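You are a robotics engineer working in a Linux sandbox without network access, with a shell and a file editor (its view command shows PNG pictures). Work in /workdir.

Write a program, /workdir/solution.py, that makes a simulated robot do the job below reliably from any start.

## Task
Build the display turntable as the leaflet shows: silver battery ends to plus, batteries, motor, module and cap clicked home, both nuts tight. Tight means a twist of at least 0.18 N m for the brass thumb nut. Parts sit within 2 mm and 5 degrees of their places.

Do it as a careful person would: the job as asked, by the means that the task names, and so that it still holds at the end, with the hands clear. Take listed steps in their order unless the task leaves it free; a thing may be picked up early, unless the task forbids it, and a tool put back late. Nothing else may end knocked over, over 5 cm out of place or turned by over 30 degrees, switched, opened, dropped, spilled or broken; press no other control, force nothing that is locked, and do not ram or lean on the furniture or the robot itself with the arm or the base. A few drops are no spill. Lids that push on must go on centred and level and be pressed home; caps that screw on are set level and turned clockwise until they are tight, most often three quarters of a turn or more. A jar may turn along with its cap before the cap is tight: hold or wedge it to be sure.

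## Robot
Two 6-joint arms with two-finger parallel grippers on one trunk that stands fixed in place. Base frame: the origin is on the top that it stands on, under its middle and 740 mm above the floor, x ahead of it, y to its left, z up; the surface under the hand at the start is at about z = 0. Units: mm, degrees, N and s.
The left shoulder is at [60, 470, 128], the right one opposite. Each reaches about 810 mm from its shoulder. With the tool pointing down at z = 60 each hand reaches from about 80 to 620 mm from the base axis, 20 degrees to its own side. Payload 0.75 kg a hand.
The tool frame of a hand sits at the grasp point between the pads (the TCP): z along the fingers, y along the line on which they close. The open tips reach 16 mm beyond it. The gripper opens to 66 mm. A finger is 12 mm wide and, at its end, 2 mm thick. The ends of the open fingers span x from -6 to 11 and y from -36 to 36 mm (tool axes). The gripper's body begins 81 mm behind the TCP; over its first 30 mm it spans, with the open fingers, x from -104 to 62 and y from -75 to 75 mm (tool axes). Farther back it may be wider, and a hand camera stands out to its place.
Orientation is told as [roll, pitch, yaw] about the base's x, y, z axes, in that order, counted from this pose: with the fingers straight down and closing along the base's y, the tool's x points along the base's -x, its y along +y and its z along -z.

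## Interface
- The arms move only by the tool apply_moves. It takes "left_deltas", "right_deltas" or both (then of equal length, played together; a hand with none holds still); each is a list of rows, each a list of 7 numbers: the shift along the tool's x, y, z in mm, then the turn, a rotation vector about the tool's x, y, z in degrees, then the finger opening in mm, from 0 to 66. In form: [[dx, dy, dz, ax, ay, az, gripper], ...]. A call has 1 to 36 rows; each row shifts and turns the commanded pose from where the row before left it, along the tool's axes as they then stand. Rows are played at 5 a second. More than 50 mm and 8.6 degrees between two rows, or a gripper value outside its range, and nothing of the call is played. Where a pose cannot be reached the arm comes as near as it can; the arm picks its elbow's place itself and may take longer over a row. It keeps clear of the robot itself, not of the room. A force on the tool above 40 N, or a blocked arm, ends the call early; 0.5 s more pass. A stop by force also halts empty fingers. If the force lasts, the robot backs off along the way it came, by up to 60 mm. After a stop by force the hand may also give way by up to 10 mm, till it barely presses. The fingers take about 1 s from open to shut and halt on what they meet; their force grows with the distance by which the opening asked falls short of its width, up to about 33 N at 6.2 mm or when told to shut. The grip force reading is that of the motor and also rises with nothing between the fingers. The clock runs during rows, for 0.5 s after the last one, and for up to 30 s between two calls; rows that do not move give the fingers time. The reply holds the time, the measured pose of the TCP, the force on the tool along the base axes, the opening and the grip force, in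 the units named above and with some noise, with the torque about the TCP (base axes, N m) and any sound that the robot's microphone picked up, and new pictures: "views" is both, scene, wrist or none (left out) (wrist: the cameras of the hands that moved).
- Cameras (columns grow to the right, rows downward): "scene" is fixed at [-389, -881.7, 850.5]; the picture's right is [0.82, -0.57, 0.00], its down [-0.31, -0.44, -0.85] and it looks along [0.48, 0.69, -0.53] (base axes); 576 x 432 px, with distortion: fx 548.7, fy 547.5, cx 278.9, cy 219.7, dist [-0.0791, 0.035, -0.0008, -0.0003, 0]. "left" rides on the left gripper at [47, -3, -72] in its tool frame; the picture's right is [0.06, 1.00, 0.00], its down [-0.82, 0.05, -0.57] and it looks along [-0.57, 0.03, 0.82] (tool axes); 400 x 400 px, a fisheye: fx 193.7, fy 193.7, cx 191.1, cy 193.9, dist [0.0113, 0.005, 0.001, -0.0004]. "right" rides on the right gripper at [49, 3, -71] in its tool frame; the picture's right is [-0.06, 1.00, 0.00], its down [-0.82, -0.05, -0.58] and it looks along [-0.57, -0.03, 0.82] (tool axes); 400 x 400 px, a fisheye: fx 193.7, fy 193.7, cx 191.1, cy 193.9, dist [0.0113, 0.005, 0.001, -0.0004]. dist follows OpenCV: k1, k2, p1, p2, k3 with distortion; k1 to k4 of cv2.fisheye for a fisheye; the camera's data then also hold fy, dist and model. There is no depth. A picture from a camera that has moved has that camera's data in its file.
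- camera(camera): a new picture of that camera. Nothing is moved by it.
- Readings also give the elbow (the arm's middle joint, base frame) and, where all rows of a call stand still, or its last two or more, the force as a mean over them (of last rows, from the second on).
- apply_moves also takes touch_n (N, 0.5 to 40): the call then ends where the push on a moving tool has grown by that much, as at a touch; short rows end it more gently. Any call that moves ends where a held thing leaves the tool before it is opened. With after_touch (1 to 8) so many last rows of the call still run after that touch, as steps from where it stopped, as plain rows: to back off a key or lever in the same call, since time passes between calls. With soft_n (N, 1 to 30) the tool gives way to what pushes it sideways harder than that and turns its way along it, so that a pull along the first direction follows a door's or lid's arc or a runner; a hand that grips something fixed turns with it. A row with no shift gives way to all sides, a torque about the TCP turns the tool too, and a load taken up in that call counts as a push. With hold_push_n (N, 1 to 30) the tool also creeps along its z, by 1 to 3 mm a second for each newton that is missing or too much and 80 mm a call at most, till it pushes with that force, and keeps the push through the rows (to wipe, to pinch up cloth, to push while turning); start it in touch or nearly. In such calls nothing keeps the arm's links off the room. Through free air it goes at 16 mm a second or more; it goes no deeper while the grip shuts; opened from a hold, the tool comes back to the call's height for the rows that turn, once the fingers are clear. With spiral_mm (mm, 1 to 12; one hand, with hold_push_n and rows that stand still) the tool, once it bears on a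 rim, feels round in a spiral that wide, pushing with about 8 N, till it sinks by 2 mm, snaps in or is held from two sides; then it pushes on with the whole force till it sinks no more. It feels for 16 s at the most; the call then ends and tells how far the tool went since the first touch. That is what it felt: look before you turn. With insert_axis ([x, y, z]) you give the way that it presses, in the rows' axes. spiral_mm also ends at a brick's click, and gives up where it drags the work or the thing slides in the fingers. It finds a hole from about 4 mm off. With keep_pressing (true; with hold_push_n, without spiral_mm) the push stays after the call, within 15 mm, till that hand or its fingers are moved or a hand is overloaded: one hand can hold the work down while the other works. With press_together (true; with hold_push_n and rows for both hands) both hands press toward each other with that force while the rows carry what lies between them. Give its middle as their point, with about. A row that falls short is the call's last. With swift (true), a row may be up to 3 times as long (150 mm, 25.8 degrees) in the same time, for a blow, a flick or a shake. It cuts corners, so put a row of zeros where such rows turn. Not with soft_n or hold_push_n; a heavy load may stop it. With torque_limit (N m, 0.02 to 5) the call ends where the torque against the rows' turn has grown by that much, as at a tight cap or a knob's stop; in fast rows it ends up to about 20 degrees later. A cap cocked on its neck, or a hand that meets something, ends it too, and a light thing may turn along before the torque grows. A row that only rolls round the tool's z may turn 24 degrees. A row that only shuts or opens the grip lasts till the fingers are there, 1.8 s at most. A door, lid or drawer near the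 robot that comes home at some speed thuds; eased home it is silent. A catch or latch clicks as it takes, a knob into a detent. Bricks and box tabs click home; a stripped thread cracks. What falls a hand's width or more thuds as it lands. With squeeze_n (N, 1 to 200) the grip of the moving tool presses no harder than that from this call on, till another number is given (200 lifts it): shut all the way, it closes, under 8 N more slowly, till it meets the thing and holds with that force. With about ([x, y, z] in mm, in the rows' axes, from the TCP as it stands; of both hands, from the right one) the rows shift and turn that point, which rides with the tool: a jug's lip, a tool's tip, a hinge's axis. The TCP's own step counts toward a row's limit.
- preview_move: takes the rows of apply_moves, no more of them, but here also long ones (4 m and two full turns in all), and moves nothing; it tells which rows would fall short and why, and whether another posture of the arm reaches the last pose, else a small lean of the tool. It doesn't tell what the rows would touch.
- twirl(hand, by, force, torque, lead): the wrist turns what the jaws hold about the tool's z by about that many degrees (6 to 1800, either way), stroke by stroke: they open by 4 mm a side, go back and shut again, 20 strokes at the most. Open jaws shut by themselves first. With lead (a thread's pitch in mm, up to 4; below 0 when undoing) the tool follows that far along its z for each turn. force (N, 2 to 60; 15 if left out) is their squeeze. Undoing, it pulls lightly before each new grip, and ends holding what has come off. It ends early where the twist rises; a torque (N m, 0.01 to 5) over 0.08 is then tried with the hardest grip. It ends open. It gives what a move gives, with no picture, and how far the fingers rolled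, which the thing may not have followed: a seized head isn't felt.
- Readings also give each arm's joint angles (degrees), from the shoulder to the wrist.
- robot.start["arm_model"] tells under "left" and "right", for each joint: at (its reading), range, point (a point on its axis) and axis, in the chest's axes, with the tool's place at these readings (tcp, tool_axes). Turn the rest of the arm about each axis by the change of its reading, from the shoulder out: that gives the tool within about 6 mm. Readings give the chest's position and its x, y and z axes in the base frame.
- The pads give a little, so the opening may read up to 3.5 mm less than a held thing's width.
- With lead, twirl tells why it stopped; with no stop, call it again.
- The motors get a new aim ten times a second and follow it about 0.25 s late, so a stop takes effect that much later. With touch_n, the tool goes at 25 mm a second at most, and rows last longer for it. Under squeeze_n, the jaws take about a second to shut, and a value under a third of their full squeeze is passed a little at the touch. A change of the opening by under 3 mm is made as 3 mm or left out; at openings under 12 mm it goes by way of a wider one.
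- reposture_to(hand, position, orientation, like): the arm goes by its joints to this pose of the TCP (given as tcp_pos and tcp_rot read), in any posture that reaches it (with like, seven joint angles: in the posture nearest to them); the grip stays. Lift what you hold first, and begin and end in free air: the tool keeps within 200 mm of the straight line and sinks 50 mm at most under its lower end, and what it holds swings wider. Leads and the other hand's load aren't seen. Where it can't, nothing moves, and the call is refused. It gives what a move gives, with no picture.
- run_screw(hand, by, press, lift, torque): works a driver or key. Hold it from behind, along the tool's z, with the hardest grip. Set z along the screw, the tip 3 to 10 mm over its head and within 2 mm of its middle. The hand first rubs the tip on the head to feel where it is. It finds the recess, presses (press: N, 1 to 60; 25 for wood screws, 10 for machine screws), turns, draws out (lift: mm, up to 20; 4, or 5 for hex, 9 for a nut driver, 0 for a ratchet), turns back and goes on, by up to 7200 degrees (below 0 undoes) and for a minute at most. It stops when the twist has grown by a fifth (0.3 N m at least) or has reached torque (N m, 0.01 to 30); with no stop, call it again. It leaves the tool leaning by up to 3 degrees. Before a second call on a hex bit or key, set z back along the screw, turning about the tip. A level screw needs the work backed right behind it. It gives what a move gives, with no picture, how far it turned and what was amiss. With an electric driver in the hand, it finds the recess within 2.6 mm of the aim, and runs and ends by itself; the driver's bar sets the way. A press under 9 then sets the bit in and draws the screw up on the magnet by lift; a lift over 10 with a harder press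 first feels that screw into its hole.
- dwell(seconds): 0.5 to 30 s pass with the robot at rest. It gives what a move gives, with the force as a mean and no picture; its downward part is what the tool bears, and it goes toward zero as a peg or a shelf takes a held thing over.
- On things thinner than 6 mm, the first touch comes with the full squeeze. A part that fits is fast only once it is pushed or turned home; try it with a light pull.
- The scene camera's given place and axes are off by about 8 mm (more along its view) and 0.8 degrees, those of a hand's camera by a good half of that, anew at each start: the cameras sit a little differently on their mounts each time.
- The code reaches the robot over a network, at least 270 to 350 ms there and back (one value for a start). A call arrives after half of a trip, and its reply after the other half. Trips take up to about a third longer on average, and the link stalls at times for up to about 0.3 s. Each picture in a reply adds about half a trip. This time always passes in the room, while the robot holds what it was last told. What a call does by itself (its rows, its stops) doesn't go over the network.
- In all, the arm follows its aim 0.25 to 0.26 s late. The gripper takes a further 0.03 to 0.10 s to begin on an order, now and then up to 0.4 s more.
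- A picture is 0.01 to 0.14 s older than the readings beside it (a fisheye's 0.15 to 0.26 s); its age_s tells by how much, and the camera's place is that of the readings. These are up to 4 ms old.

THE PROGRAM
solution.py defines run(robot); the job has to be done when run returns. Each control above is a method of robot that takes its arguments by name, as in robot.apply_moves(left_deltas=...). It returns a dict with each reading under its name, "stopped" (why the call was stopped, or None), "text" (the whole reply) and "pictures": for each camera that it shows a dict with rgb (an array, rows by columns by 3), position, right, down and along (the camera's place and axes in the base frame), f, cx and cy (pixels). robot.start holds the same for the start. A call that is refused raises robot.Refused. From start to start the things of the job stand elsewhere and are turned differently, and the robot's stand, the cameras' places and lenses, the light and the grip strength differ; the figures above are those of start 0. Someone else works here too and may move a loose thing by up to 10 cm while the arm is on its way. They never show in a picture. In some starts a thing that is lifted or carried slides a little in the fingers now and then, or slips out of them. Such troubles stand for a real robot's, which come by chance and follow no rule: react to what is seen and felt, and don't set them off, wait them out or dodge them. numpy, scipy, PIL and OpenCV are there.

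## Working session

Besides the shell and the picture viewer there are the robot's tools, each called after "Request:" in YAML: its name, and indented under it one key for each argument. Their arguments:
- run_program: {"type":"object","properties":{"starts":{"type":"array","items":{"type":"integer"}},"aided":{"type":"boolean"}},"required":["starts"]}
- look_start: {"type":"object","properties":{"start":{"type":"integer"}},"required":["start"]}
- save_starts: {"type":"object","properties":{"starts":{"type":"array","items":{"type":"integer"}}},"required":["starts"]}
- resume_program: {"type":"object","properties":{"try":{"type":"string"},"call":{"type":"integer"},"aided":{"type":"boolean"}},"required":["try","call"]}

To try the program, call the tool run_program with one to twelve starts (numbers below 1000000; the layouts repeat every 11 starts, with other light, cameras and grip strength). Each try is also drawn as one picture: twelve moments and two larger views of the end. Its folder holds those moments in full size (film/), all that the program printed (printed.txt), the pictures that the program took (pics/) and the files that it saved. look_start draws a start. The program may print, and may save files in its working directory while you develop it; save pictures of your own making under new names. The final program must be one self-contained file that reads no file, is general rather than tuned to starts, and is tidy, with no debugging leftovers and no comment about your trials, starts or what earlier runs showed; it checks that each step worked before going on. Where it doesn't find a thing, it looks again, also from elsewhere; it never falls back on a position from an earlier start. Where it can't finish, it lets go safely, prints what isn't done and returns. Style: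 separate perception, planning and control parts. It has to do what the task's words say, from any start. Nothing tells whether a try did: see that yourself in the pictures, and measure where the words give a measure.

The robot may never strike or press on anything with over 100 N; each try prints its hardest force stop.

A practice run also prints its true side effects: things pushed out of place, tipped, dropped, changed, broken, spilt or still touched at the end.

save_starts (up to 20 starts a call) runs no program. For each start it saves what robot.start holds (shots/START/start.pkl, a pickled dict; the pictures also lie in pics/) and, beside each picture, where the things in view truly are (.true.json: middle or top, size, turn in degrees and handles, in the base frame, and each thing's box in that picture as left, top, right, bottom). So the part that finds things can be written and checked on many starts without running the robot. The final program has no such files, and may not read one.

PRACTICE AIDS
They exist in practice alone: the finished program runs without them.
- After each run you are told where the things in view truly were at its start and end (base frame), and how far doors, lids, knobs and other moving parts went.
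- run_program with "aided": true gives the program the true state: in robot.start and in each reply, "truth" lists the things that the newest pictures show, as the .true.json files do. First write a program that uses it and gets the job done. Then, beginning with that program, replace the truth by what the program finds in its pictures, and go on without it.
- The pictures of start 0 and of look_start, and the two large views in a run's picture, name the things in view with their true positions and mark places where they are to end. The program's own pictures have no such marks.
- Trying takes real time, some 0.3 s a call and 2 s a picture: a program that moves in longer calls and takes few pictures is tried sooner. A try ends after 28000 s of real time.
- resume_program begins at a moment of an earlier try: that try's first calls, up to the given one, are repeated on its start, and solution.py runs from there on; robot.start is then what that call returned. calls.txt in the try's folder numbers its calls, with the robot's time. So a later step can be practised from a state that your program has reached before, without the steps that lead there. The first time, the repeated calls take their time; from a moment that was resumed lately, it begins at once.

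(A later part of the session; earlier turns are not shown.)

```bash
cd /workdir; cat src/35_finding.py
```

```text
# Large parts first, since they explain what would pass for small ones; look-alikes together.
SEARCH_ORDER = [(PLATTER,), (RED,), (BLUE,), (PLATE,), (WHITE,), (BATTERY,), (MODULE,),
                (YELLOW, NUT, MOTOR), (CAP, BALL)]
CLOSE_RANGE = 115.0


@dataclass
class Blob:
    """A patch of paint in a picture."""
    picture: Picture
    point: np.ndarray
    strength: float

    def at_height(self, height):
        eye = self.picture.eye
        return eye + (self.point - eye) * (height - eye[2]) / (self.point[2] - eye[2])

    def shows_any(self, things):
        """Whether the line of sight to the blob meets one of these things."""
        line = self.at_height(np.arange(-4.0, self.picture.eye[2], 2)[:, None])
        return any(shape.distance(carry(inverse(frame), line)).min() < 3 for shape, frame in things)


def find_blobs(picture, kind, height=16.0):
    """Patches of the paint and the size that a kind of part has."""
    above = picture.eye[2] - height
    scale = max(above / 170, kind.patch / 9)
    points, pixels = picture.plan(picture.eye, [2.6 * above] * 2, height, scale)
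    paint = picture.paint(kind.paint, pixels) * picture.shows(pixels)
    radius = kind.patch / scale
    inner = cv2.GaussianBlur(np.float32(paint), (0, 0), 0.5 * radius)
    around = [cv2.warpAffine(inner, np.c_[np.eye(2), 1.8 * radius * way[:2]], inner.shape[::-1])
              for way in circle(8)]
    strength = inner - np.max([a + b for a, b in zip(around[:4], around[4:])], 0) / 2
    peaks = (inner == cv2.dilate(inner, np.ones((2 * int(radius) + 1,) * 2))) & (strength > 0.25)
    return [Blob(picture, point, float(value)) for point, value in zip(points[peaks], strength[peaks])]


def likeness(kind, frame, picture, paints=None):
    """How well the picture shows a kind's paints where they would be: up to 1."""
    value, from_below = 1.0, carry(inverse(frame), picture.eye)[2] < kind.height
    for paint in paints or kind.spots:
        pixels = picture.project(carry(frame, kind.spots[paint]))[None]
        shown = picture.shows(pixels)
        share = picture.paint(paint, pixels)[shown].mean() if shown.any() else 0.25
        value *= max(0.4 + 0.6 * min(share / 0.65, 1), 0.8 * from_below)
    return value


def doubt(kind, across, along, tilt, yaw):
    """The spread for a fit of a kind of part; turns that do not show get none."""
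    return (across, across, along, 0.01 if kind in (BATTERY, BALL) else tilt,
            0.01 if kind is BALL else tilt, 0.01 if kind.symmetry == 24 else yaw)


def unrolled(kind, rotation):
    """A battery's roll about its own axis means nothing, so its y is taken to be level."""
    axis = rotation[:, 0]
    return turn(Z * heading(axis)) @ turn(Y * (angle_between(axis, Z) - 90)) if kind is BATTERY else rotation


def rest_poses(workplace, kind, blob):
    """Poses in which a part may stand if that blob is its patch, each with how unsure it is.

    A part stands upright, or leans on the mat's edge.
    """
    patch = kind.patch_middle
    yaws = [0] if kind.is_round else range(0, 360, 24)

    def resting(rotation, floor):
        rotation = unrolled(kind, rotation)
        lowest = (kind.shape.skin @ rotation[2]).min() if rotation[2, 2] < 0.9999 else 0
        return pose(rotation, blob.at_height(floor - lowest + rotation[2] @ patch) - rotation @ patch)

    local = carry(inverse(workplace.mat), blob.point)[:2]
    beyond = abs(local) - BOARD_SIZE / 2
    floors = [floor for floor, sign in ((BOARD_TOP, 1), (0.0, -1)) if sign * beyond.max() < 14]
    poses = [(resting(turn(Z * yaw), floor), doubt(kind, 4, 1.5, 0.3, 12))
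             for floor in floors for yaw in yaws]
    for axis in (0, 1):
        if -10 < beyond[axis] < kind.radius + 10 and beyond[1 - axis] < kind.radius and kind is not BALL:
            hinge = np.cross(Z, workplace.mat[:3, axis] * np.sign(local[axis]))
            steepest = min(np.arcsin(min(BOARD_TOP / (0.85 * kind.radius), 1)) / RAD, 52)
            for tilt in np.arange(steepest, 0.4 * steepest, -13):
                poses += [(resting(turn(hinge * tilt) @ turn(Z * yaw), 0.0), doubt(kind, 4, 2, 7, 12))
                          for yaw in yaws]
    return poses


def search_reaches(kind, point, picture):
    """How far in pixels each round of a fit looks for the edges of a part that is about at that point."""
    pixel = length(point - picture.eye) / picture.focal[0]
    return np.clip(np.array([4, 3, 2, 1.4, 1, 0.8]) * np.clip(kind.patch / 12 / pixel, 0.4, 1.6), 0.8, 7)


def footing(workplace, kind, frame, is_level):
    """How well the ground would bear a part at that pose: up to 1."""
    touch = ramp(abs(workplace.from_ground(carry(frame, kind.shape.skin)).min()), 9, 3.5)
    return touch * (0.6 + 0.4 * ramp(abs(workplace.from_ground(frame[None, :3, 3])[0]), 6, 3) if is_level else 0.93)


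def recognise(workplace, kind, blob, pictures):
    """The part of that kind whose pose best explains a blob."""
    poses = rest_poses(workplace, kind, blob)
    looks = [likeness(kind, guess, blob.picture) for guess, _ in poses]
    parts = []
    for (guess, spread), look in zip(poses, looks):
        if look > max(looks) - 0.25 or kind.is_round:
            fit = fit_shape(kind.shape, guess, pictures, spread, search_reaches(kind, blob.point, blob.picture))
            score = fit.score * max(likeness(kind, fit.pose, picture) for picture in pictures)
            score *= ramp(blob.strength, -0.1, 0.55) * footing(workplace, kind, fit.pose, tilt_of(guess) < 1)
            parts.append(Part(kind, fit.pose, score))
    return max(parts, key=lambda part: part.score)


def sight(workplace, kind, pictures, known, spot):
    """Parts of one kind that pictures seem to show, apart from the known things."""
    blobs = [blob for picture in pictures for blob in find_blobs(picture, kind)
             if workplace.could_lie_at(blob.point)
             and (spot is None or length((blob.point - spot)[:2]) < CLOSE_RANGE)]
    blobs.sort(key=lambda blob: -blob.strength / length(blob.point - blob.picture.eye))
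    tried, parts = [], []
    for blob in blobs:
        again = sum(length(blob.point - point) < kind.patch + 6 for point in tried)
        if again < 2 and len(tried) < (20 if kind is BALL else 10) and not blob.shows_any(known):
            tried.append(blob.point)
            parts.append(recognise(workplace, kind, blob, [blob.picture] if spot is None else pictures))
    return [part for part in parts if part.score > 0.35]


def take_stock(workplace, pictures, kinds, spot=None):
    """The loose parts of these kinds that pictures show.

    Pictures that one arm took of one spot are used together; else each is judged by itself.
    """
    found, unjudged = [], list(SEARCH_ORDER)
    for group in SEARCH_ORDER:
        unjudged.remove(group)
        if set(group) & set(kinds):
            later = [kind for other in unjudged if set(other) & set(kinds) for kind in other]
            others = [part for part in workplace.loose if part.kind not in (*group, *later)]
            known = workplace.assembly() + workplace.furniture() + [
                (part.kind.shape, part.pose) for part in others + found]
            parts = [part for kind in group if workplace.needed(kind)
                     for part in sight(workplace, kind, pictures, known, spot)]
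            for part in sorted(parts, key=lambda part: -part.score):
                if not any(part.overlaps(other) for other in found if other.kind in group):
                    found.append(part)
    return found


def unexplained_patches(workplace, kind, pictures):
    """Points clear of known things at which two pictures show a kind's paint, with those pictures.

    The plainest come first.
    """
    blobs = [blob for picture in pictures for height in (16.0, 60.0) if picture.eye[2] > height + 60
             for blob in find_blobs(picture, kind, height)]
    lines = [blob.at_height(np.arange(0.0, 125)[:, None]) for blob in blobs]
    patches = []
    for (a, line), (b, other) in itertools.combinations(zip(blobs, lines), 2):
        apart = np.linalg.norm(line - other, axis=1)
        point = (line + other)[apart.argmin()] / 2
        if (apart.min() < 3 + 0.3 * kind.patch and workplace.could_lie_at(point)
                and angle_between(point - a.picture.eye, point - b.picture.eye) > 12
                and workplace.room(point[None])[0] > 0):
            farthest = max(length(point - blob.picture.eye) for blob in (a, b))
            patches.append((a.strength * b.strength / farthest, point, [a.picture, b.picture]))
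    chosen = []
    for _, point, views in sorted(patches, key=lambda patch: -patch[0]):
        if all(length(point - other) > kind.patch + 6 for other, _ in chosen):
            chosen.append((point, views))
    return chosen


def attitudes(kind):
    """Rotations in which a fallen part may lie, evenly spread. Only small parts turn over."""
    step = np.clip(400 / kind.radius, 9, 22.5)
    for tilt in np.arange(0, 1 if kind is BALL else 181 if kind.radius < 20 else 37, step):
        for way in np.linspace(0, 360, max(round(360 / step * np.sin(tilt * RAD)), 1), endpoint=False):
            for yaw in [0] if kind.is_round else range(0, 360, 24):
                yield unrolled(kind, turn(Z * way) @ turn(Y * tilt) @ turn(Z * yaw))


def stray_poses(workplace, kind, point):
    """Poses of a fallen part whose paint shows at that point: just there, or on the ground under it."""
    for rotation in attitudes(kind):
        shows_whole = len(kind.spots) == 1 and rotation[2, 2] < 0.5
        frame = pose(rotation, point - rotation @ (kind.height / 2 * Z if shows_whole else kind.patch_middle))
        yield frame
        drop = carry(frame, kind.shape.skin)[:, 2].min() - workplace.floor(point)
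        if 3 < abs(drop) < 15:
            yield moved(frame, -drop * Z)


def rest_likelihood(workplace, kind, frame):
    """Up to 1; less if a part would be sunk into something, or is small and would topple."""
    skin = carry(frame, kind.shape.skin)
    distance = workplace.distance(skin)
    feet = skin[distance < distance.min() + 2] - skin.mean(0)
    overhang = (feet @ circle(16).T).min(0).max() * (kind.radius < 20)
    return ramp(np.mean(distance < -2.5), 0.3, 0.05) * (1 - 0.15 * ramp(overhang, 0, 3))


def find_strays(workplace, kind, pictures, spot=None):
    """A list with a part that has fallen over or onto something, or an empty one. This search is slow."""
    patches = [(point, views) for point, views in unexplained_patches(workplace, kind, pictures)
               if spot is None or length((point - spot)[:2]) < CLOSE_RANGE]
    parts, spread = [], doubt(kind, 5, 5, 9, 12)
    for point, views in patches[:3] or ([] if spot is None else [(spot, pictures)]):
        reaches = search_reaches(kind, point, views[0])

        def judged(guess, reaches):
            fit = fit_shape(kind.shape, guess, views, spread, reaches, workplace.assembly())
            looks = np.mean([likeness(kind, fit.pose, view) for view in views]) * ramp(fit.points, 20, 50)
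            return Part(kind, fit.pose, fit.score * looks * rest_likelihood(workplace, kind, fit.pose))

        rough = [judged(guess, reaches[:3:2]) for guess in stray_poses(workplace, kind, point)]
        parts += [judged(part.pose, reaches) for part in sorted(rough, key=lambda part: -part.score)[:12]]
    log("  strays", [(p.position.round().tolist(), round(tilt_of(p.pose)), round(p.score, 2)) for p in sorted(parts, key=lambda part: -part.score)[:3]])
    rivals = [other for other in workplace.loose if other in workplace.candidates(other.kind)]
    parts = [part for part in parts if part.score > max(
        (other.score + 0.06 for other in rivals if other.overlaps(part) and other.score > 0.34), default=0.4)]
    return sorted(parts, key=lambda part: part.score)[-1:]


def track(part, picture, between_fingers=False):
    """Brings a part's pose up to date; tells whether the picture shows it about where it was.

    Between the fingers it may be too dark or hidden for that, and a faint sign of it will do.
    """
    fit = fit_shape(part.kind.shape, part.pose, [picture], doubt(part.kind, 2.5, 0.4, 0.6, 5))
    score = fit.score * (0.8 if part.has_tumbled else likeness(part.kind, fit.pose, picture, [part.kind.paint]))
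    log("  track", gap(part.pose, fit.pose), fit.score, score, fit.points)
    found = score > 0.28 and length(gap(part.pose, fit.pose)[:3]) < 4
    if found:
        part.pose = fit.pose
    return found or (between_fingers and (fit.score > 0.2 or fit.points < 25))


def shows_hole(part, picture):
    """Whether a picture shows a hole in the middle of a part's underside."""
    place = fit_shape(part.kind.shape, part.pose, [picture], (2, 2, 2, 4, 1, 0.01)).pose
    inner, outer = (picture.grey(carry(place, points)) for points in (disc(3.6), 7 * circle(24)))
    log("  hole", inner.min(), np.percentile(outer, (10, 30, 50)))
    return inner.min() < 0.6 * np.percentile(outer, 30)


def glitter(point, picture):
    """How well a picture shows the bright and dark flecks of a steel ball at that point: up to 1."""
    return ramp(np.log(picture.grey(point + disc(3.2)) + 8).std(), 0.05, 0.13)


def squared_up(kind, held):
    """A part's pose in the hand once the closing jaws have brought it into line."""
    closing = held[1, :3]
    rotation = held[:3, :3] @ turn_between(kind.face(closing), closing)
    middle = carry(inverse(held), Fingers.PAD) * Z
    return pose(rotation, carry(held, middle) * (X + Z) - rotation @ middle)


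def fit_in_hand(kind, held, pictures, spread, starts, reaches=(2.5, 2, 1.4, 1, 0.8)):
    """The best fit of a part between the jaws, from these shifts (x, z) of a pose in the hand."""
    views, pads = [picture.from_hand() for picture in pictures], shift(*Fingers.PAD)
    return max((fit_shape(kind.marks or kind.shape, held, views, spread, reaches,
                          start=shift(x, 0, z) @ held, pivot=pads) for x, z in starts),
               key=lambda fit: fit.score)


def find_grasp(kind, expected, pictures):
    """How a part sits between the jaws that have just closed on it."""
    swing = 0.1 if kind.marks else 1
    return fit_in_hand(kind, expected, pictures, (1, 0.3, 0.5, swing / 2, swing, swing),
                       [(0, 0), (2, 0), (-2, 0)]).pose


def find_slide(kind, held, pictures):
    """The new pose of a part that has slid along the fingers or swung between them, or None."""
    if kind is BALL:  # it mirrors whatever is near, and its seat is wide
        return None
    firm = fit_in_hand(kind, held, pictures, (0.05, 0.05, 0.05, 0.05, 0.05, 0.05), [(0, 0)], (0.8,))
    slid = fit_in_hand(kind, held, pictures, (0.3, 0.2, 4, 0.1, 0.1 if kind.marks else 8, 0.3),
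                       [(0, z) for z in (0, 2.5, 5, 7.5, -3)])
    way = gap(held, slid.pose)
    log("  inhand", way, firm.score, slid.score)
    clearly = slid.score > max(firm.score + 0.14, 0.4) and (length(way[:3]) > 1.5 or length(way[3:]) > 4)
    return slid.pose if clearly else None


def refit_chassis(workplace, pictures, hiders=()):
    """The fit of the chassis to newer pictures, from where it was."""
    shape, place = workplace.landmark()
    hiders = [*(thing for thing in workplace.assembly() if thing[0] is not shape), *hiders]
    fit = fit_shape(shape, place, pictures, (2, 2, 0.3, 0.1, 0.1, 1 if shape is not PLATTER.shape else 0.1),
                    hiders=hiders)
    log("  chassis", gap(place, fit.pose), fit.score, fit.points)
    fit.pose = levelled(fit.pose @ inverse(place) @ workplace.chassis)
    return fit


def find_post(post, place, picture, hiders):
    """The level step by which a picture shows a post to be off its place; zero if it does not show it."""
    fit = max((fit_shape(post, place, [picture], (2, 2, 0.1, 0.01, 0.01, 0.01), (2.5, 2, 1.4, 1, 0.8), hiders,
                         start=moved(place, step)) for step in (0 * X, *(1.5 * circle(4)))),
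              key=lambda fit: fit.score)
    log("  post", (fit.pose - place)[:3, 3], fit.score, fit.points)
    return (fit.pose - place)[:3, 3] * (X + Y) * (fit.score > 0.33 and fit.points > 24)


def find_in_seat(workplace, kind, seat, pictures, play):
    """The six-vector by which a part is off its seat, or None if the pictures do not show it there.

    `play` is how far over the seat it may stand.
    """
    place = workplace.chassis @ seat
    fit = max((fit_shape(kind.shape, moved(place, up * Z), pictures, doubt(kind, 2, 2, 3, 4),
                         hiders=workplace.assembly()) for up in np.arange(0, play + 1, 3)),
              key=lambda fit: fit.score)
    if kind is BALL:
        score = 0.5 * min(glitter(carry(place, kind.patch_middle), picture) for picture in pictures)
    else:
        score = fit.score * max(likeness(kind, fit.pose, picture) for picture in pictures)
    log("  seated", gap(place, fit.pose), fit.score, score / max(fit.score, 1e-3), fit.points)
    return gap(place, fit.pose) if score > 0.25 else None


def square_turn(square, frame, pictures):
    """How a square is turned on a round part that is at that pose."""
    fits = [fit_shape(square, frame @ spin(yaw), pictures, (1, 1, 1, 0.3, 0.3, 10), (2, 1.4, 1, 0.8))
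            for yaw in range(0, 90, 15)]
    log("  square", [(round(f.score, 2), round(heading(f.pose[:3, 0]) % 90, 1)) for f in fits])
    return spin(heading((inverse(frame) @ max(fits, key=lambda fit: fit.score).pose)[:3, 0]))
```

```bash
cd /workdir; cp -r src src_v12; cat src/60_crew.py src/70_builder.py
```

```text
class Crew:
    """Both arms in the workplace: one works while the other keeps out of its way."""

    def __init__(self, robot):
        self.arms = [Arm(robot, side) for side in ("left", "right")]
        self.workplace = None

    def nearest(self, point):
        return min(self.arms, key=lambda arm: length(point - arm.chain.shoulder))

    def get_clear(self, arm, opening):
        """Lifts a hand till it is in free air, with its fingers as they are and at that opening."""
        widest = max(opening, arm.width)
        heights = np.arange(0, 121, 15)
        height = next((up for up in heights if loaded_clearance(
            self.workplace, arm, moved(arm.hand, up * Z), widest) > (4 if arm.knows_aim else 15)), heights[-1])
        if height:
            arm.rise(height)
        if not arm.knows_aim:
            arm.reposture(arm.aim)

    def move(self, arm, goal, opening=None, look=False):
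        opening = arm.opening if opening is None else opening
        self.get_clear(arm, opening)
        return arm.follow(plan_travel(self.workplace, arm, goal, opening), opening, look)

    def park(self, arm):
        if length((arm.hand - rest_pose(arm))[:3, 3]) > 50:
            self.move(arm, rest_pose(arm))

    def travel(self, arm, goal, opening=None, look=False):
        for other in self.arms:
            if other is not arm:
                self.park(other)
        return self.move(arm, goal, opening, look)

    def view(self, arm, point, offset, roll, lean=(0, 0, 0)):
        """A list with a picture of a point, or an empty one if the arm cannot get there."""
        hand = viewpoint(self.workplace, arm, point, np.array(offset, float), roll, np.array(lean, float))
        try:
            return [] if hand is None else [self.travel(arm, hand, 66, look=True)]
        except Trouble as trouble:
            log("  no view", trouble)
            return []

    def close_views(self, arm, point, distance):
        """Pictures of a point from two sides, with the hand about so far from it."""
        roll = np.clip(roll_of(arm, arm.hand), -90, 90)
        offsets = [(30, 0, distance), (0, 0, distance - 15)] if distance > 100 else [(0, 0, distance), (10, 0, distance - 15)]
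        pictures = self.view(arm, point, offsets[0], roll)
        for side in (-np.copysign(1, roll), np.copysign(1, roll)):
            if len(pictures) < 2:
                pictures += self.view(arm, point, offsets[1], roll + 85 * side)
        if not pictures:
            raise Trouble(f"the {arm.side} arm gets no view of {point.round()}")
        return pictures


class Scout:
    """Takes the cameras round the workplace and keeps the knowledge of it up to date."""

    # Views of the chassis that tell most about an arm: roll, distance and lean.
    CALIBRATION_VIEWS = [(0, 150, (0, 0, 0)), (70, 140, (0, 0, 0)), (140, 140, (0, 0, 0)),
                         (30, 170, (0, 14, 0)), (0, 130, (20, 0, 0)), (0, 130, (-20, 0, 0)),
                         (-30, 120, (0, -24, 0)), (-70, 140, (0, 0, 0)), (-140, 140, (0, 0, 0))]

    def __init__(self, crew):
        self.crew = crew
        self.staggers = itertools.cycle((0.0, 1.0, -1.0, 0.5))

    @property
    def workplace(self):
        return self.crew.workplace

    def get_bearings(self):
        """Calibrates both arms on the chassis and gives them one frame."""
        left, right = self.crew.arms
        for arm in (left, right):
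            self._learn_fingers(arm, arm.picture())
            arm.reposture(arm.solve(rest_pose(arm)))
        for arm in (right, left):
            self._calibrate(arm)
        right.chain.relocate(left.calibration.chassis @ inverse(right.calibration.chassis))

    @staticmethod
    def _learn_fingers(arm, picture):
        fit = find_fingers(picture)
        if fit:
            arm.calibration.add_fingers(picture, fit)
            arm.calibration.solve()

    def _calibrate(self, arm):
        calibration, side = arm.calibration, np.sign(arm.chain.shoulder[1])
        self._learn_fingers(arm, arm.play([], 66, still=3, look=True))
        for x, y in ((340, 90), (330, 20), (260, 60), (400, 160), (260, 160)):
            hand = aimed(arm, np.array([x, y * side, BOARD_TOP]), (35, 0, 200), 25 * side)
            while arm.chain.stretch(hand) > 0.97:
                hand = moved(hand, -10 * outward(arm, hand[:3, 3]))
            picture = arm.go(hand, look=True)
            fit = search_chassis(picture, chassis_guesses(picture))
            if fit:
                break
        else:
            raise Trouble(f"the {arm.side} hand's camera does not find the chassis")
        calibration.add_chassis(picture, fit)
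        calibration.solve()
        for roll, distance, lean in self.CALIBRATION_VIEWS:
            self.crew.workplace = Workplace(calibration.chassis)
            for picture in self.crew.view(arm, carry(calibration.chassis, DECK * Z), (35, 0, distance), roll, lean):
                if not calibration.finger_views:
                    self._learn_fingers(arm, picture)
                    picture.locate(calibration)
                fit = (search_chassis(picture, [calibration.chassis])
                       or search_chassis(picture, chassis_guesses(picture)))
                if fit:
                    calibration.add_chassis(picture, fit)
                    calibration.solve()
        log("calibrated", arm.side, calibration.values, len(calibration.chassis_views), len(calibration.finger_views))
        if len(calibration.chassis_views) < 4 or not calibration.finger_views:
            raise Trouble(f"the {arm.side} arm could not be calibrated")
        self.crew.workplace = Workplace(calibration.chassis)
        if arm.side == "right":
            self.crew.park(arm)

    def survey(self):
        """Looks over the whole bench for the parts that are still needed; returns the pictures."""
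        stagger = next(self.staggers)
        points, pictures = survey_points(self.workplace, stagger), []
        for arm in self.crew.arms:
            for point, roll in points[::1 if arm.side == "left" else -1]:
                if self.crew.nearest(point) is arm:
                    pictures += self.crew.view(arm, point, (20, 0, 155), roll)
        self.workplace.loose = []
        self.workplace.note(take_stock(self.workplace, pictures, [kind for kind, _ in LEAFLET]))
        log("SURVEY", len(pictures), [(p.kind.name, p.position.round().tolist(), round(p.score, 2)) for p in self.workplace.loose])
        return pictures

    def hunt(self, kind):
        """Searches the whole bench for a kind of part, however it lies."""
        pictures = self.survey()
        if not self.workplace.candidates(kind):
            self.workplace.note(find_strays(self.workplace, kind, pictures))

    def look_around(self, kind, point):
        """Searches the surroundings of a point for a kind of part, however it lies."""
        arm, pictures = self.crew.nearest(point), []
        for roll in (-110, 0, 110):
            pictures += self.crew.view(arm, point, (-10, 0, 125), roll)
        self.workplace.note(take_stock(self.workplace, pictures, [kind]))
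        if sum(part.score > 0.45 for part in self.workplace.candidates(kind)) < self.workplace.needed(kind):
            self.workplace.note(find_strays(self.workplace, kind, pictures, point))

    def inspect(self, arm, part):
        """Takes a close look at a part and its neighbours; returns the part as it is now."""
        workplace, kind, spot = self.workplace, part.kind, part.middle
        pictures = self.crew.close_views(arm, part.position + kind.height * Z, kind.viewing_distance)
        kinds = {other.kind for other in workplace.loose if length(other.middle - spot) < 220}
        found = take_stock(workplace, pictures, kinds, spot)
        log("  inspect", arm.side, [(p.kind.name, p.position.round(1).tolist(), round(tilt_of(p.pose)), round(p.score, 2)) for p in found])

        def is_it(other):
            return other.kind is kind and length((other.middle - spot)[:2]) < 30

        workplace.forget(part)
        workplace.note([other for other in found if not is_it(other)])
        same = list(filter(is_it, found))
        score = max((other.score for other in same), default=0)
        if score < 0.55 and not (same and kind is BALL):
            same += [stray for stray in find_strays(workplace, kind, pictures, spot) if stray.score > score + 0.06]
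        best = max(same, key=lambda other: other.score, default=None)
        if best:
            workplace.note([best])
        elif not any(other.kind is kind or other.overlaps(part) for other in found) and part.score > 0.45:
            self.look_around(kind, spot)
        if not best or not is_it(best):
            raise Trouble(f"the {kind.name} is not where it was seen")
        if kind is PLATTER:
            best.pose = best.pose @ square_turn(SQUARE_HOLE, best.pose, pictures)
        if kind is CAP:
            self._tell_ends(arm, best, pictures)
        return best

    def _tell_ends(self, arm, part, pictures):
        """Finds out which end of a part is the underside, by looking for its hole."""
        reverse = shift(0, 0, part.kind.height) @ pose(turn(X * 180))
        is_lying = 65 < tilt_of(part.pose) < 115
        away = outward(arm, part.position)
        if part.pose[:3, 2] @ (away if is_lying else -Z) < 0:
            part.pose = part.pose @ reverse
        if is_lying:
            pictures = self.crew.view(arm, part.position, (-25, 0, 35), wrap(heading(part.pose[:3, 2]) - heading(away)))
        if not any(shows_hole(part, picture) for picture in pictures):
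            part.pose = part.pose @ reverse

    def check_chassis(self, pictures, hiders=()):
        """Follows small shifts of the chassis; tells whether it may still be about where it was."""
        fit = refit_chassis(self.workplace, pictures, hiders)
        if fit.score > 0.42 and fit.points > 120:
            self.workplace.move_chassis(fit.pose)
        return fit.score > 0.22 or fit.points < 200

    def sight_seat(self, arm, seat, picture):
        """Brings the chassis's pose up to date from a picture that a loaded hand took over a seat."""
        kind, workplace = arm.load, self.workplace
        hiders = [(kind.shape, picture.hand @ arm.held)]
        if kind is not PLATE and not self.check_chassis([picture], hiders):
            raise Misfit("the chassis is not where it was")
        if kind.post:
            step = find_post(kind.post, workplace.chassis @ seat, picture, hiders)
            workplace.move_chassis(moved(workplace.chassis, step))

    def find_chassis_again(self):
        centre = carry(self.workplace.chassis, DECK * Z)
        for picture in self.crew.view(self.crew.nearest(centre), centre, (35, 0, 190), 0):
            fit = search_chassis(picture, [self.workplace.chassis, *chassis_guesses(picture)])
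            if fit:
                self.workplace.move_chassis(levelled(fit.pose))

    def seat_error(self, arm, kind, seat, play=0.0):
        """The six-vector by which a part is off its seat, or None if a close look does not show it there."""
        top = carry(self.workplace.chassis @ seat, kind.height * Z)
        pictures = self.crew.close_views(arm, top, kind.viewing_distance)
        if not kind.is_large:
            self.check_chassis(pictures, [(kind.shape, self.workplace.chassis @ seat)])
        return find_in_seat(self.workplace, kind, seat, pictures, play)

    def shaft_turn(self):
        """How the square that takes the platter is turned on the chassis."""
        gear = next(part for part in self.workplace.built if part.kind is RED)
        top = carry(gear.pose, 48 * Z)
        pictures = self.crew.close_views(self.crew.nearest(top), top, 32)
        self.check_chassis(pictures)
        square = gear.pose @ square_turn(SQUARE_SHAFT, gear.pose, pictures)
        return spin(heading((inverse(self.workplace.chassis) @ square)[:3, 0]))
class Handler:
    """Picks parts up, brings them to places and lets them go."""

    # Where to try, from the aim, when a part does not go on; how to turn one with a square hole.
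    PECKS = [shift(*step) for step in (0 * X, 0 * X, *(1.5 * circle(6)[[0, 3, 1, 4, 2, 5]]))]
    TWISTS = [spin(angle) for angle in (0, 0, 13, -13, 26, -26, 39, -39)]
    NUDGING, PUSHING = 11.0, 33.0  # N
    MOUTH = 6.3  # mm over its seat: a part that is lower than this is not just standing on a rim

    def __init__(self, crew, scout):
        self.crew, self.scout = crew, scout
        self.origin = None  # where the last part was picked up

    @property
    def workplace(self):
        return self.crew.workplace

    def pick(self, arm, part, grip):
        kind, workplace = part.kind, self.workplace
        workplace.mishaps.append(part.pose @ grip)
        hover = within_reach(workplace, arm, moved(part.pose @ grip, 45 * way_out(part, grip)))
        opening = widest_opening(workplace, hover, kind.span(grip), (30, 20, 14, 9), part)
        if not track(part, self.crew.travel(arm, hover, opening, look=True)):
            raise Trouble(f"the {kind.name} has moved")
        self._straddle(arm, part, grip)
        opening = arm.opening
        arm.set_opening(0)
        pictures = [arm.look()]
        log("  closed", arm.width, arm.force)
        if not -3.5 < arm.width - kind.span(grip) < 1.5:
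            arm.set_opening(opening)
            raise Trouble(f"the fingers missed the {kind.name}")
        workplace.forget(part)
        arm.load, arm.held, self.origin = kind, squared_up(kind, inverse(arm.hand) @ part.pose), part.pose
        pictures.append(arm.rise(30, look=True))
        arm.check_hold()
        arm.held = find_grasp(kind, arm.held, pictures)
        workplace.mishaps.pop()

    def _straddle(self, arm, part, grip):
        """Brings the open fingers down on both sides of a part."""
        for _ in range(3):
            goal, way = part.pose @ grip, way_out(part, grip)
            opening = widest_opening(self.workplace, goal, part.kind.span(grip), (16, 12, 9), part)
            arm.go(moved(goal, 22 * way), opening, stride=14)
            arm.approach(goal, PAD, 15, 0, way)
            is_there = track(part, arm.look(), between_fingers=True)
            miss = arm.miss(part.pose @ grip, PAD) @ arm.hand[:3, :3]
            log("  miss", miss, arm.force)
            if is_there and (abs(miss) < (1.8, 3.5, 2.5)).all():
                return
            arm.rise(22, way=way)
            if not is_there:
                raise Trouble(f"the {part.kind.name} has moved")
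        raise Trouble(f"the fingers do not get down to the {part.kind.name}")

    @staticmethod
    def has_slid(arm, picture):
        """Looks at the load, and once more if it seems to have slid; notes how it sits now."""
        arm.check_hold()
        if find_slide(arm.load, arm.held, [picture]) is None:
            return False
        held = find_slide(arm.load, arm.held, [picture, arm.rise(15, look=True)])
        if held is not None:
            log("  SLID", gap(arm.held, held))
            arm.held = held
        return held is not None

    def bring(self, arm, targets, height):
        """Takes the load to some height over one of these poses; returns that one, and a picture."""
        for _ in range(3):
            hands = [target @ inverse(arm.held) for target in targets]
            goal = easiest(self.workplace, arm, hands, arm.span + 4, slack=2.0)[1]
            if goal is None:
                raise Trouble(f"the {arm.load.name} cannot be put there as it is held")
            target = goal @ arm.held
            picture = self.crew.travel(arm, within_reach(self.workplace, arm, moved(goal, height * Z)), look=True)
            if not self.has_slid(arm, picture):
                break
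        return target, picture

    def put_down(self, arm, targets):
        """Sets the load down on the bench at one of these poses."""
        target, _ = self.bring(arm, targets, 26)
        arm.approach(target @ inverse(arm.held), arm.held[:3, 3], 18, 4)
        self.let_down(arm)

    def let_down(self, arm):
        """Lowers the load where it is till something bears it, and lets it go."""
        skin = carry(arm.hand @ arm.held, arm.load.shape.skin)
        drop = (skin[:, 2] - self.workplace.floor(skin)).min()
        arm.heard = ""
        arm.descend(moved(arm.hand, -drop * Z), arm.held[:3, 3], -6, steering=0, stride=2)
        part = Part(arm.load, arm.hand @ arm.held)
        self.release(arm)
        self.workplace.note([part])

    def release(self, arm):
        opening = widest_opening(self.workplace, arm.hand, arm.span, (16, 12, 9, 6))
        arm.load = None
        arm.relax()
        arm.set_opening(opening)
        arm.rise(30)

    def insert(self, arm, seat, standing_off=0.0):
        """Puts the load into its seat on the chassis, or on it if it stands off by so much."""
        kind, workplace = arm.load, self.workplace
        hover = kind.guide + kind.overhang + 24
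        for peck in self.TWISTS if kind is PLATTER else self.PECKS:
            target, picture = self.bring(arm, turns_of(workplace.chassis @ seat @ peck, kind.symmetry), hover)
            tried = inverse(workplace.chassis) @ target
            self.scout.sight_seat(arm, seat, picture)
            target, is_in = workplace.chassis @ tried, False
            with suppress(Stopped):
                is_in = self._line_up(arm, target, hover - 8) and self._enter(arm, target, standing_off)
            if is_in or arm.has_lost_load():
                return self.release(arm)
            arm.rise(max(hover - (arm.hand @ arm.held - target)[2, 3], 2))
        raise Misfit(f"the {kind.name} does not go into its place")

    @staticmethod
    def _line_up(arm, target, height):
        """Brings the load down to just over what it goes on; tells whether it is in line there."""
        goal, point, guide = target @ inverse(arm.held), arm.held[:3, 3], arm.load.guide
        for _ in range(3):
            arm.approach(goal, point, height, guide + 1.5)
            log("  at", -arm.miss(goal, point))
            if length(arm.miss(goal, point)[:2]) < 1.1:
                return True
            arm.rise(height - guide + 3)
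        return False

    def _enter(self, arm, target, standing_off):
        """Lets the load down, and pushes it if it has to click; tells whether it went on."""
        kind, goal, point = arm.load, target @ inverse(arm.held), arm.held[:3, 3]
        height = arm.descend(goal, point, -3.5 if kind.clicks else standing_off - 3, steering=0, stride=2)
        log("  down", height, arm.heard)
        if arm.has_lost_load():
            return False
        if not kind.clicks:
            return height < max(standing_off + 0.9, 4.5)
        with suppress(Stopped):
            if height < kind.guide + 1 and arm.push(goal, point, self.NUDGING, self.MOUTH) <= self.MOUTH:
                arm.push(goal, point, self.PUSHING)
        return "snap" in arm.heard or -arm.miss(goal, point)[2] < 1.5

    def press_home(self, arm, kind, seat):
        """Presses a part that stands in its seat with the shut fingertips; tells whether it is home."""
        crown = self.workplace.chassis @ seat @ shift(*kind.crown)
        hands = [turned @ spin(90) @ pitch(lean) @ pose(POINTING_DOWN) @ shift(*-Fingers.TIP)
                 for turned in turns_of(crown, 2 if kind.length else 24) for lean in LEANS[:5]]
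        goal = easiest(self.workplace, arm, hands, 0, slack=2.0)[1]
        if goal is None:
            raise Trouble(f"the {kind.name} cannot be pressed")
        self.crew.travel(arm, within_reach(self.workplace, arm, moved(goal, (kind.guide + 24) * Z)), 0)
        with suppress(Stopped):
            arm.approach(goal, Fingers.TIP, kind.guide + 16, -3)
            arm.push(goal, Fingers.TIP, self.PUSHING)
        height = -arm.miss(goal, Fingers.TIP)[2]
        arm.relax()
        arm.rise(25)
        return "snap" in arm.heard or height < 1.5


class NutDriver:
    """Turns a thumb nut down its stud with the wrist, and tight."""

    STROKE = 300.0       # degrees
    SINKS = 0.8          # mm a stroke
    START = 6.0          # mm over the plate, where the thread takes the nut
    TIGHT = 0.31         # N m as read; a third of it is the wrist's own friction
    AMPLE = 0.36
    GRIP = np.array([0.0, 0.0, Fingers.TIP_Z + NUT.tips + 1])  # the nut's underside, from the tool

    def __init__(self, crew, scout, seat):
        self.crew, self.scout, self.seat = crew, scout, seat
        self.arm = crew.nearest(self.foot)

    @property
    def foot(self):
        return carry(self.crew.workplace.chassis, self.seat[:3, 3])

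    def drive(self):
        self.run_down(np.clip(self.height(), 0.3, self.START))
        twist = self.tighten()
        if self.height() > 2.5 or twist < self.TIGHT:
            raise Trouble("the nut is not tight")
        return True

    def height(self):
        """How far the nut stands over the plate."""
        error = self.scout.seat_error(self.arm, NUT, self.seat, play=self.START)
        if error is None:
            raise Trouble("the nut is not to be seen on its stud")
        return error[2]

    def hand_at(self, height, roll):
        return aimed(self.arm, self.foot + height * Z, self.GRIP, roll)

    def come_down(self, height, roll):
        arm, goal = self.arm, self.hand_at(height, roll)
        hover = within_reach(self.crew.workplace, arm, moved(goal, 26 * Z))
        self.crew.travel(arm, hover, NUT.width + 16)
        arm.approach(goal, self.GRIP, 16, 1)

    def grip(self, height):
        arm = self.arm
        for leeway in (1.2, 1.2, 1.5, 2, 2.5, 2.5):
            goal = self.hand_at(height, roll_of(arm, arm.hand))
            if length(arm.miss(goal, self.GRIP)) > leeway:
                arm.align(goal, self.GRIP, onward=0 * Z)
        log("  grip", -arm.miss(goal, self.GRIP))
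        arm.set_opening(0)
        if not -3.5 < arm.width - NUT.width < 1.5:
            self.let_go()
            raise Trouble("the fingers missed the nut")
        arm.bear_down(arm.hand, self.GRIP, 3)

    def let_go(self):
        self.arm.relax(NUT.width + 16)

    def run_down(self, height):
        """Turns the nut till it meets resistance."""
        arm = self.arm
        self.come_down(height, self.STROKE / 2)
        for _ in range(12):
            self.grip(height)
            try:
                arm.roll(self.STROKE, rate=23 if height > 2 else 12, torque_limit=0.08)
            except Stopped:
                log("  snug", height, carry(arm.hand, self.GRIP) - self.foot, arm.joints[5], arm.torque[2], arm.width)
                self.let_go()
                return arm.rise(20)
            log("  stroke", height, carry(arm.hand, self.GRIP) - self.foot, arm.joints[5], arm.torque[2], arm.width)
            self.let_go()
            height = max(height - self.SINKS, 0.3)
            arm.roll(-self.STROKE)
        arm.rise(20)
        raise Trouble("the nut does not run down its thread")

    def tighten(self):
        """Short twists, since the hand rolls off a nut that no longer turns; returns the hardest."""
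        arm, hardest = self.arm, 0.0
        self.come_down(0.3, 30)
        for _ in range(4):
            self.grip(0.3)
            for _ in range(3):
                arm.roll(5, rate=3, still=0)
                log("  twist", arm.torque[2], (arm.aim - arm.joints) @ arm.chain.clockwise, carry(arm.hand, self.GRIP) - self.foot, arm.width)
                hardest = max(hardest, arm.torque[2])
            self.let_go()
            if hardest > self.AMPLE:
                break
        arm.rise(20)
        return hardest


class Builder:
    """Works through the leaflet, step by step."""

    def __init__(self, robot):
        self.crew = Crew(robot)
        self.scout = Scout(self.crew)
        self.handler = Handler(self.crew, self.scout)
        self.steps = list(LEAFLET)

    @property
    def workplace(self):
        return self.crew.workplace

    def build(self):
        self.scout.get_bearings()
        self.scout.survey()
        while self.steps:
            self.install(*self.steps[0])
            self.steps.pop(0)

    def install(self, kind, seat):
        if kind is PLATTER:
            seat = seat @ self.persist(self.scout.shaft_turn, 3)
        seat = self.persist(lambda: self.deliver(kind, seat), 12)
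        if kind is NUT:
            self.persist(NutDriver(self.crew, self.scout, seat).drive, 3)
        self.workplace.add_built(Part(kind, self.workplace.chassis @ seat))

    def persist(self, action, attempts):
        """Repeats an action till it returns a result."""
        last = None
        for _ in range(attempts):
            try:
                result = action()
                if result is not None:
                    return result
            except Trouble as trouble:
                print(f"Trying again: {trouble}.")
                log("TROUBLE", trouble)
                last = trouble
                self.empty_hands()
                if isinstance(trouble, Misfit):
                    self.scout.find_chassis_again()
        raise last or Trouble("a part does not get nearer to its seat")

    def deliver(self, kind, seat):
        """Takes a part toward its seat; once it is there, returns the pose it has on the chassis."""
        arm, part = self.choose(kind, seat)
        part = self.scout.inspect(arm, part)
        targets = turns_of(self.workplace.chassis @ seat, kind.symmetry)
        way = plan_delivery(self.workplace, arm, self.crew.arms, part, targets)
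        log("PLAN", kind.name, arm.side, way.cost, way.grip is not None and (angle_between(way.grip[:3, 2], -Z) // 1, kind.span(way.grip)), way.stopovers and (way.stopovers[0][:3, 3], tilt_of(way.stopovers[0])))
        if way.grip is None:
            raise Trouble(f"no way to grip the {kind.name} is free")
        self.handler.pick(arm, part, way.grip)
        if way.stopovers:
            return self.handler.put_down(arm, way.stopovers)
        play = NutDriver.START if kind is NUT else 0.0
        self.handler.insert(arm, seat, play)
        return self.confirm(arm, kind, seat, play)

    def confirm(self, arm, kind, seat, play):
        """Looks whether a part is in its seat, and presses it home if it has not clicked.

        Returns its pose on the chassis.
        """
        has_clicked = kind.clicks and "snap" in arm.heard
        is_home = has_clicked or not kind.clicks
        for _ in range(3):
            with suppress(Trouble):
                error = self.scout.seat_error(arm, kind, seat, play)
                if error is not None and not is_home:
                    is_home = self.handler.press_home(arm, kind, seat)
                elif error is not None and (kind.clicks or kind.tolerates(error)):
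                    return seat @ levelled(nudge(error)) if kind.is_large else seat
        log("NOT SEATED?")
        if has_clicked:
            print(f"The {kind.name} has clicked, though the pictures do not confirm that it is in its seat.")
            return seat
        self.scout.look_around(kind, carry(self.workplace.chassis, seat[:3, 3]))
        raise Trouble(f"the {kind.name} has not stayed in its seat")

    def choose(self, kind, seat):
        """The arm and the part that suit a step best."""
        for _ in range(2):
            if not self.workplace.candidates(kind):
                self.scout.hunt(kind)
        pairs = [(arm, part) for part in self.workplace.candidates(kind) for arm in self.crew.arms]
        if not pairs:
            raise Trouble(f"no {kind.name} is to be seen")
        targets = turns_of(self.workplace.chassis @ seat, kind.symmetry)

        def cost(pair):
            arm, part = pair
            direct = plan_carry(self.workplace, arm, part, targets, 2 * RELAY_COST).cost
            return min(direct, RELAY_COST + 1 + length(part.position - arm.chain.shoulder) / 200)

        return min(pairs, key=cost)

    def empty_hands(self):
        """After a trouble: puts down a part that is still held, and looks where a lost one fell."""
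        for arm in self.crew.arms:
            spots = free_spots(self.workplace, Part(arm.load, arm.hand), [arm])[:3] if arm.load else []
            for targets in [*(turns_of(spot, 24) for spot in spots), [self.handler.origin]]:
                if arm.load and not arm.has_lost_load():
                    with suppress(Trouble):
                        self.handler.put_down(arm, targets)
            if arm.has_lost_load():
                kind, below = arm.load, (arm.hand @ arm.held)[:3, 3] * (X + Y)
                log("LOST", arm.load.name, arm.hand[:3, 3], carry(inverse(self.workplace.chassis), below))
                arm.load = None
                self.scout.look_around(kind, below + BOARD_TOP * Z)
            elif arm.load:
                self.handler.let_down(arm)

    def withdraw(self):
        with suppress(Trouble):
            self.empty_hands()
        for arm in self.crew.arms:
            with suppress(Trouble):
                self.crew.park(arm)


def run(robot):
    builder = Builder(robot)
    try:
        builder.build()
    except (Trouble, robot.Refused) as trouble:
        print(f"Stopped: {trouble}.")
        print("Not done:", ", ".join(kind.name for kind, _ in builder.steps))
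    if builder.workplace:
        builder.withdraw()
```

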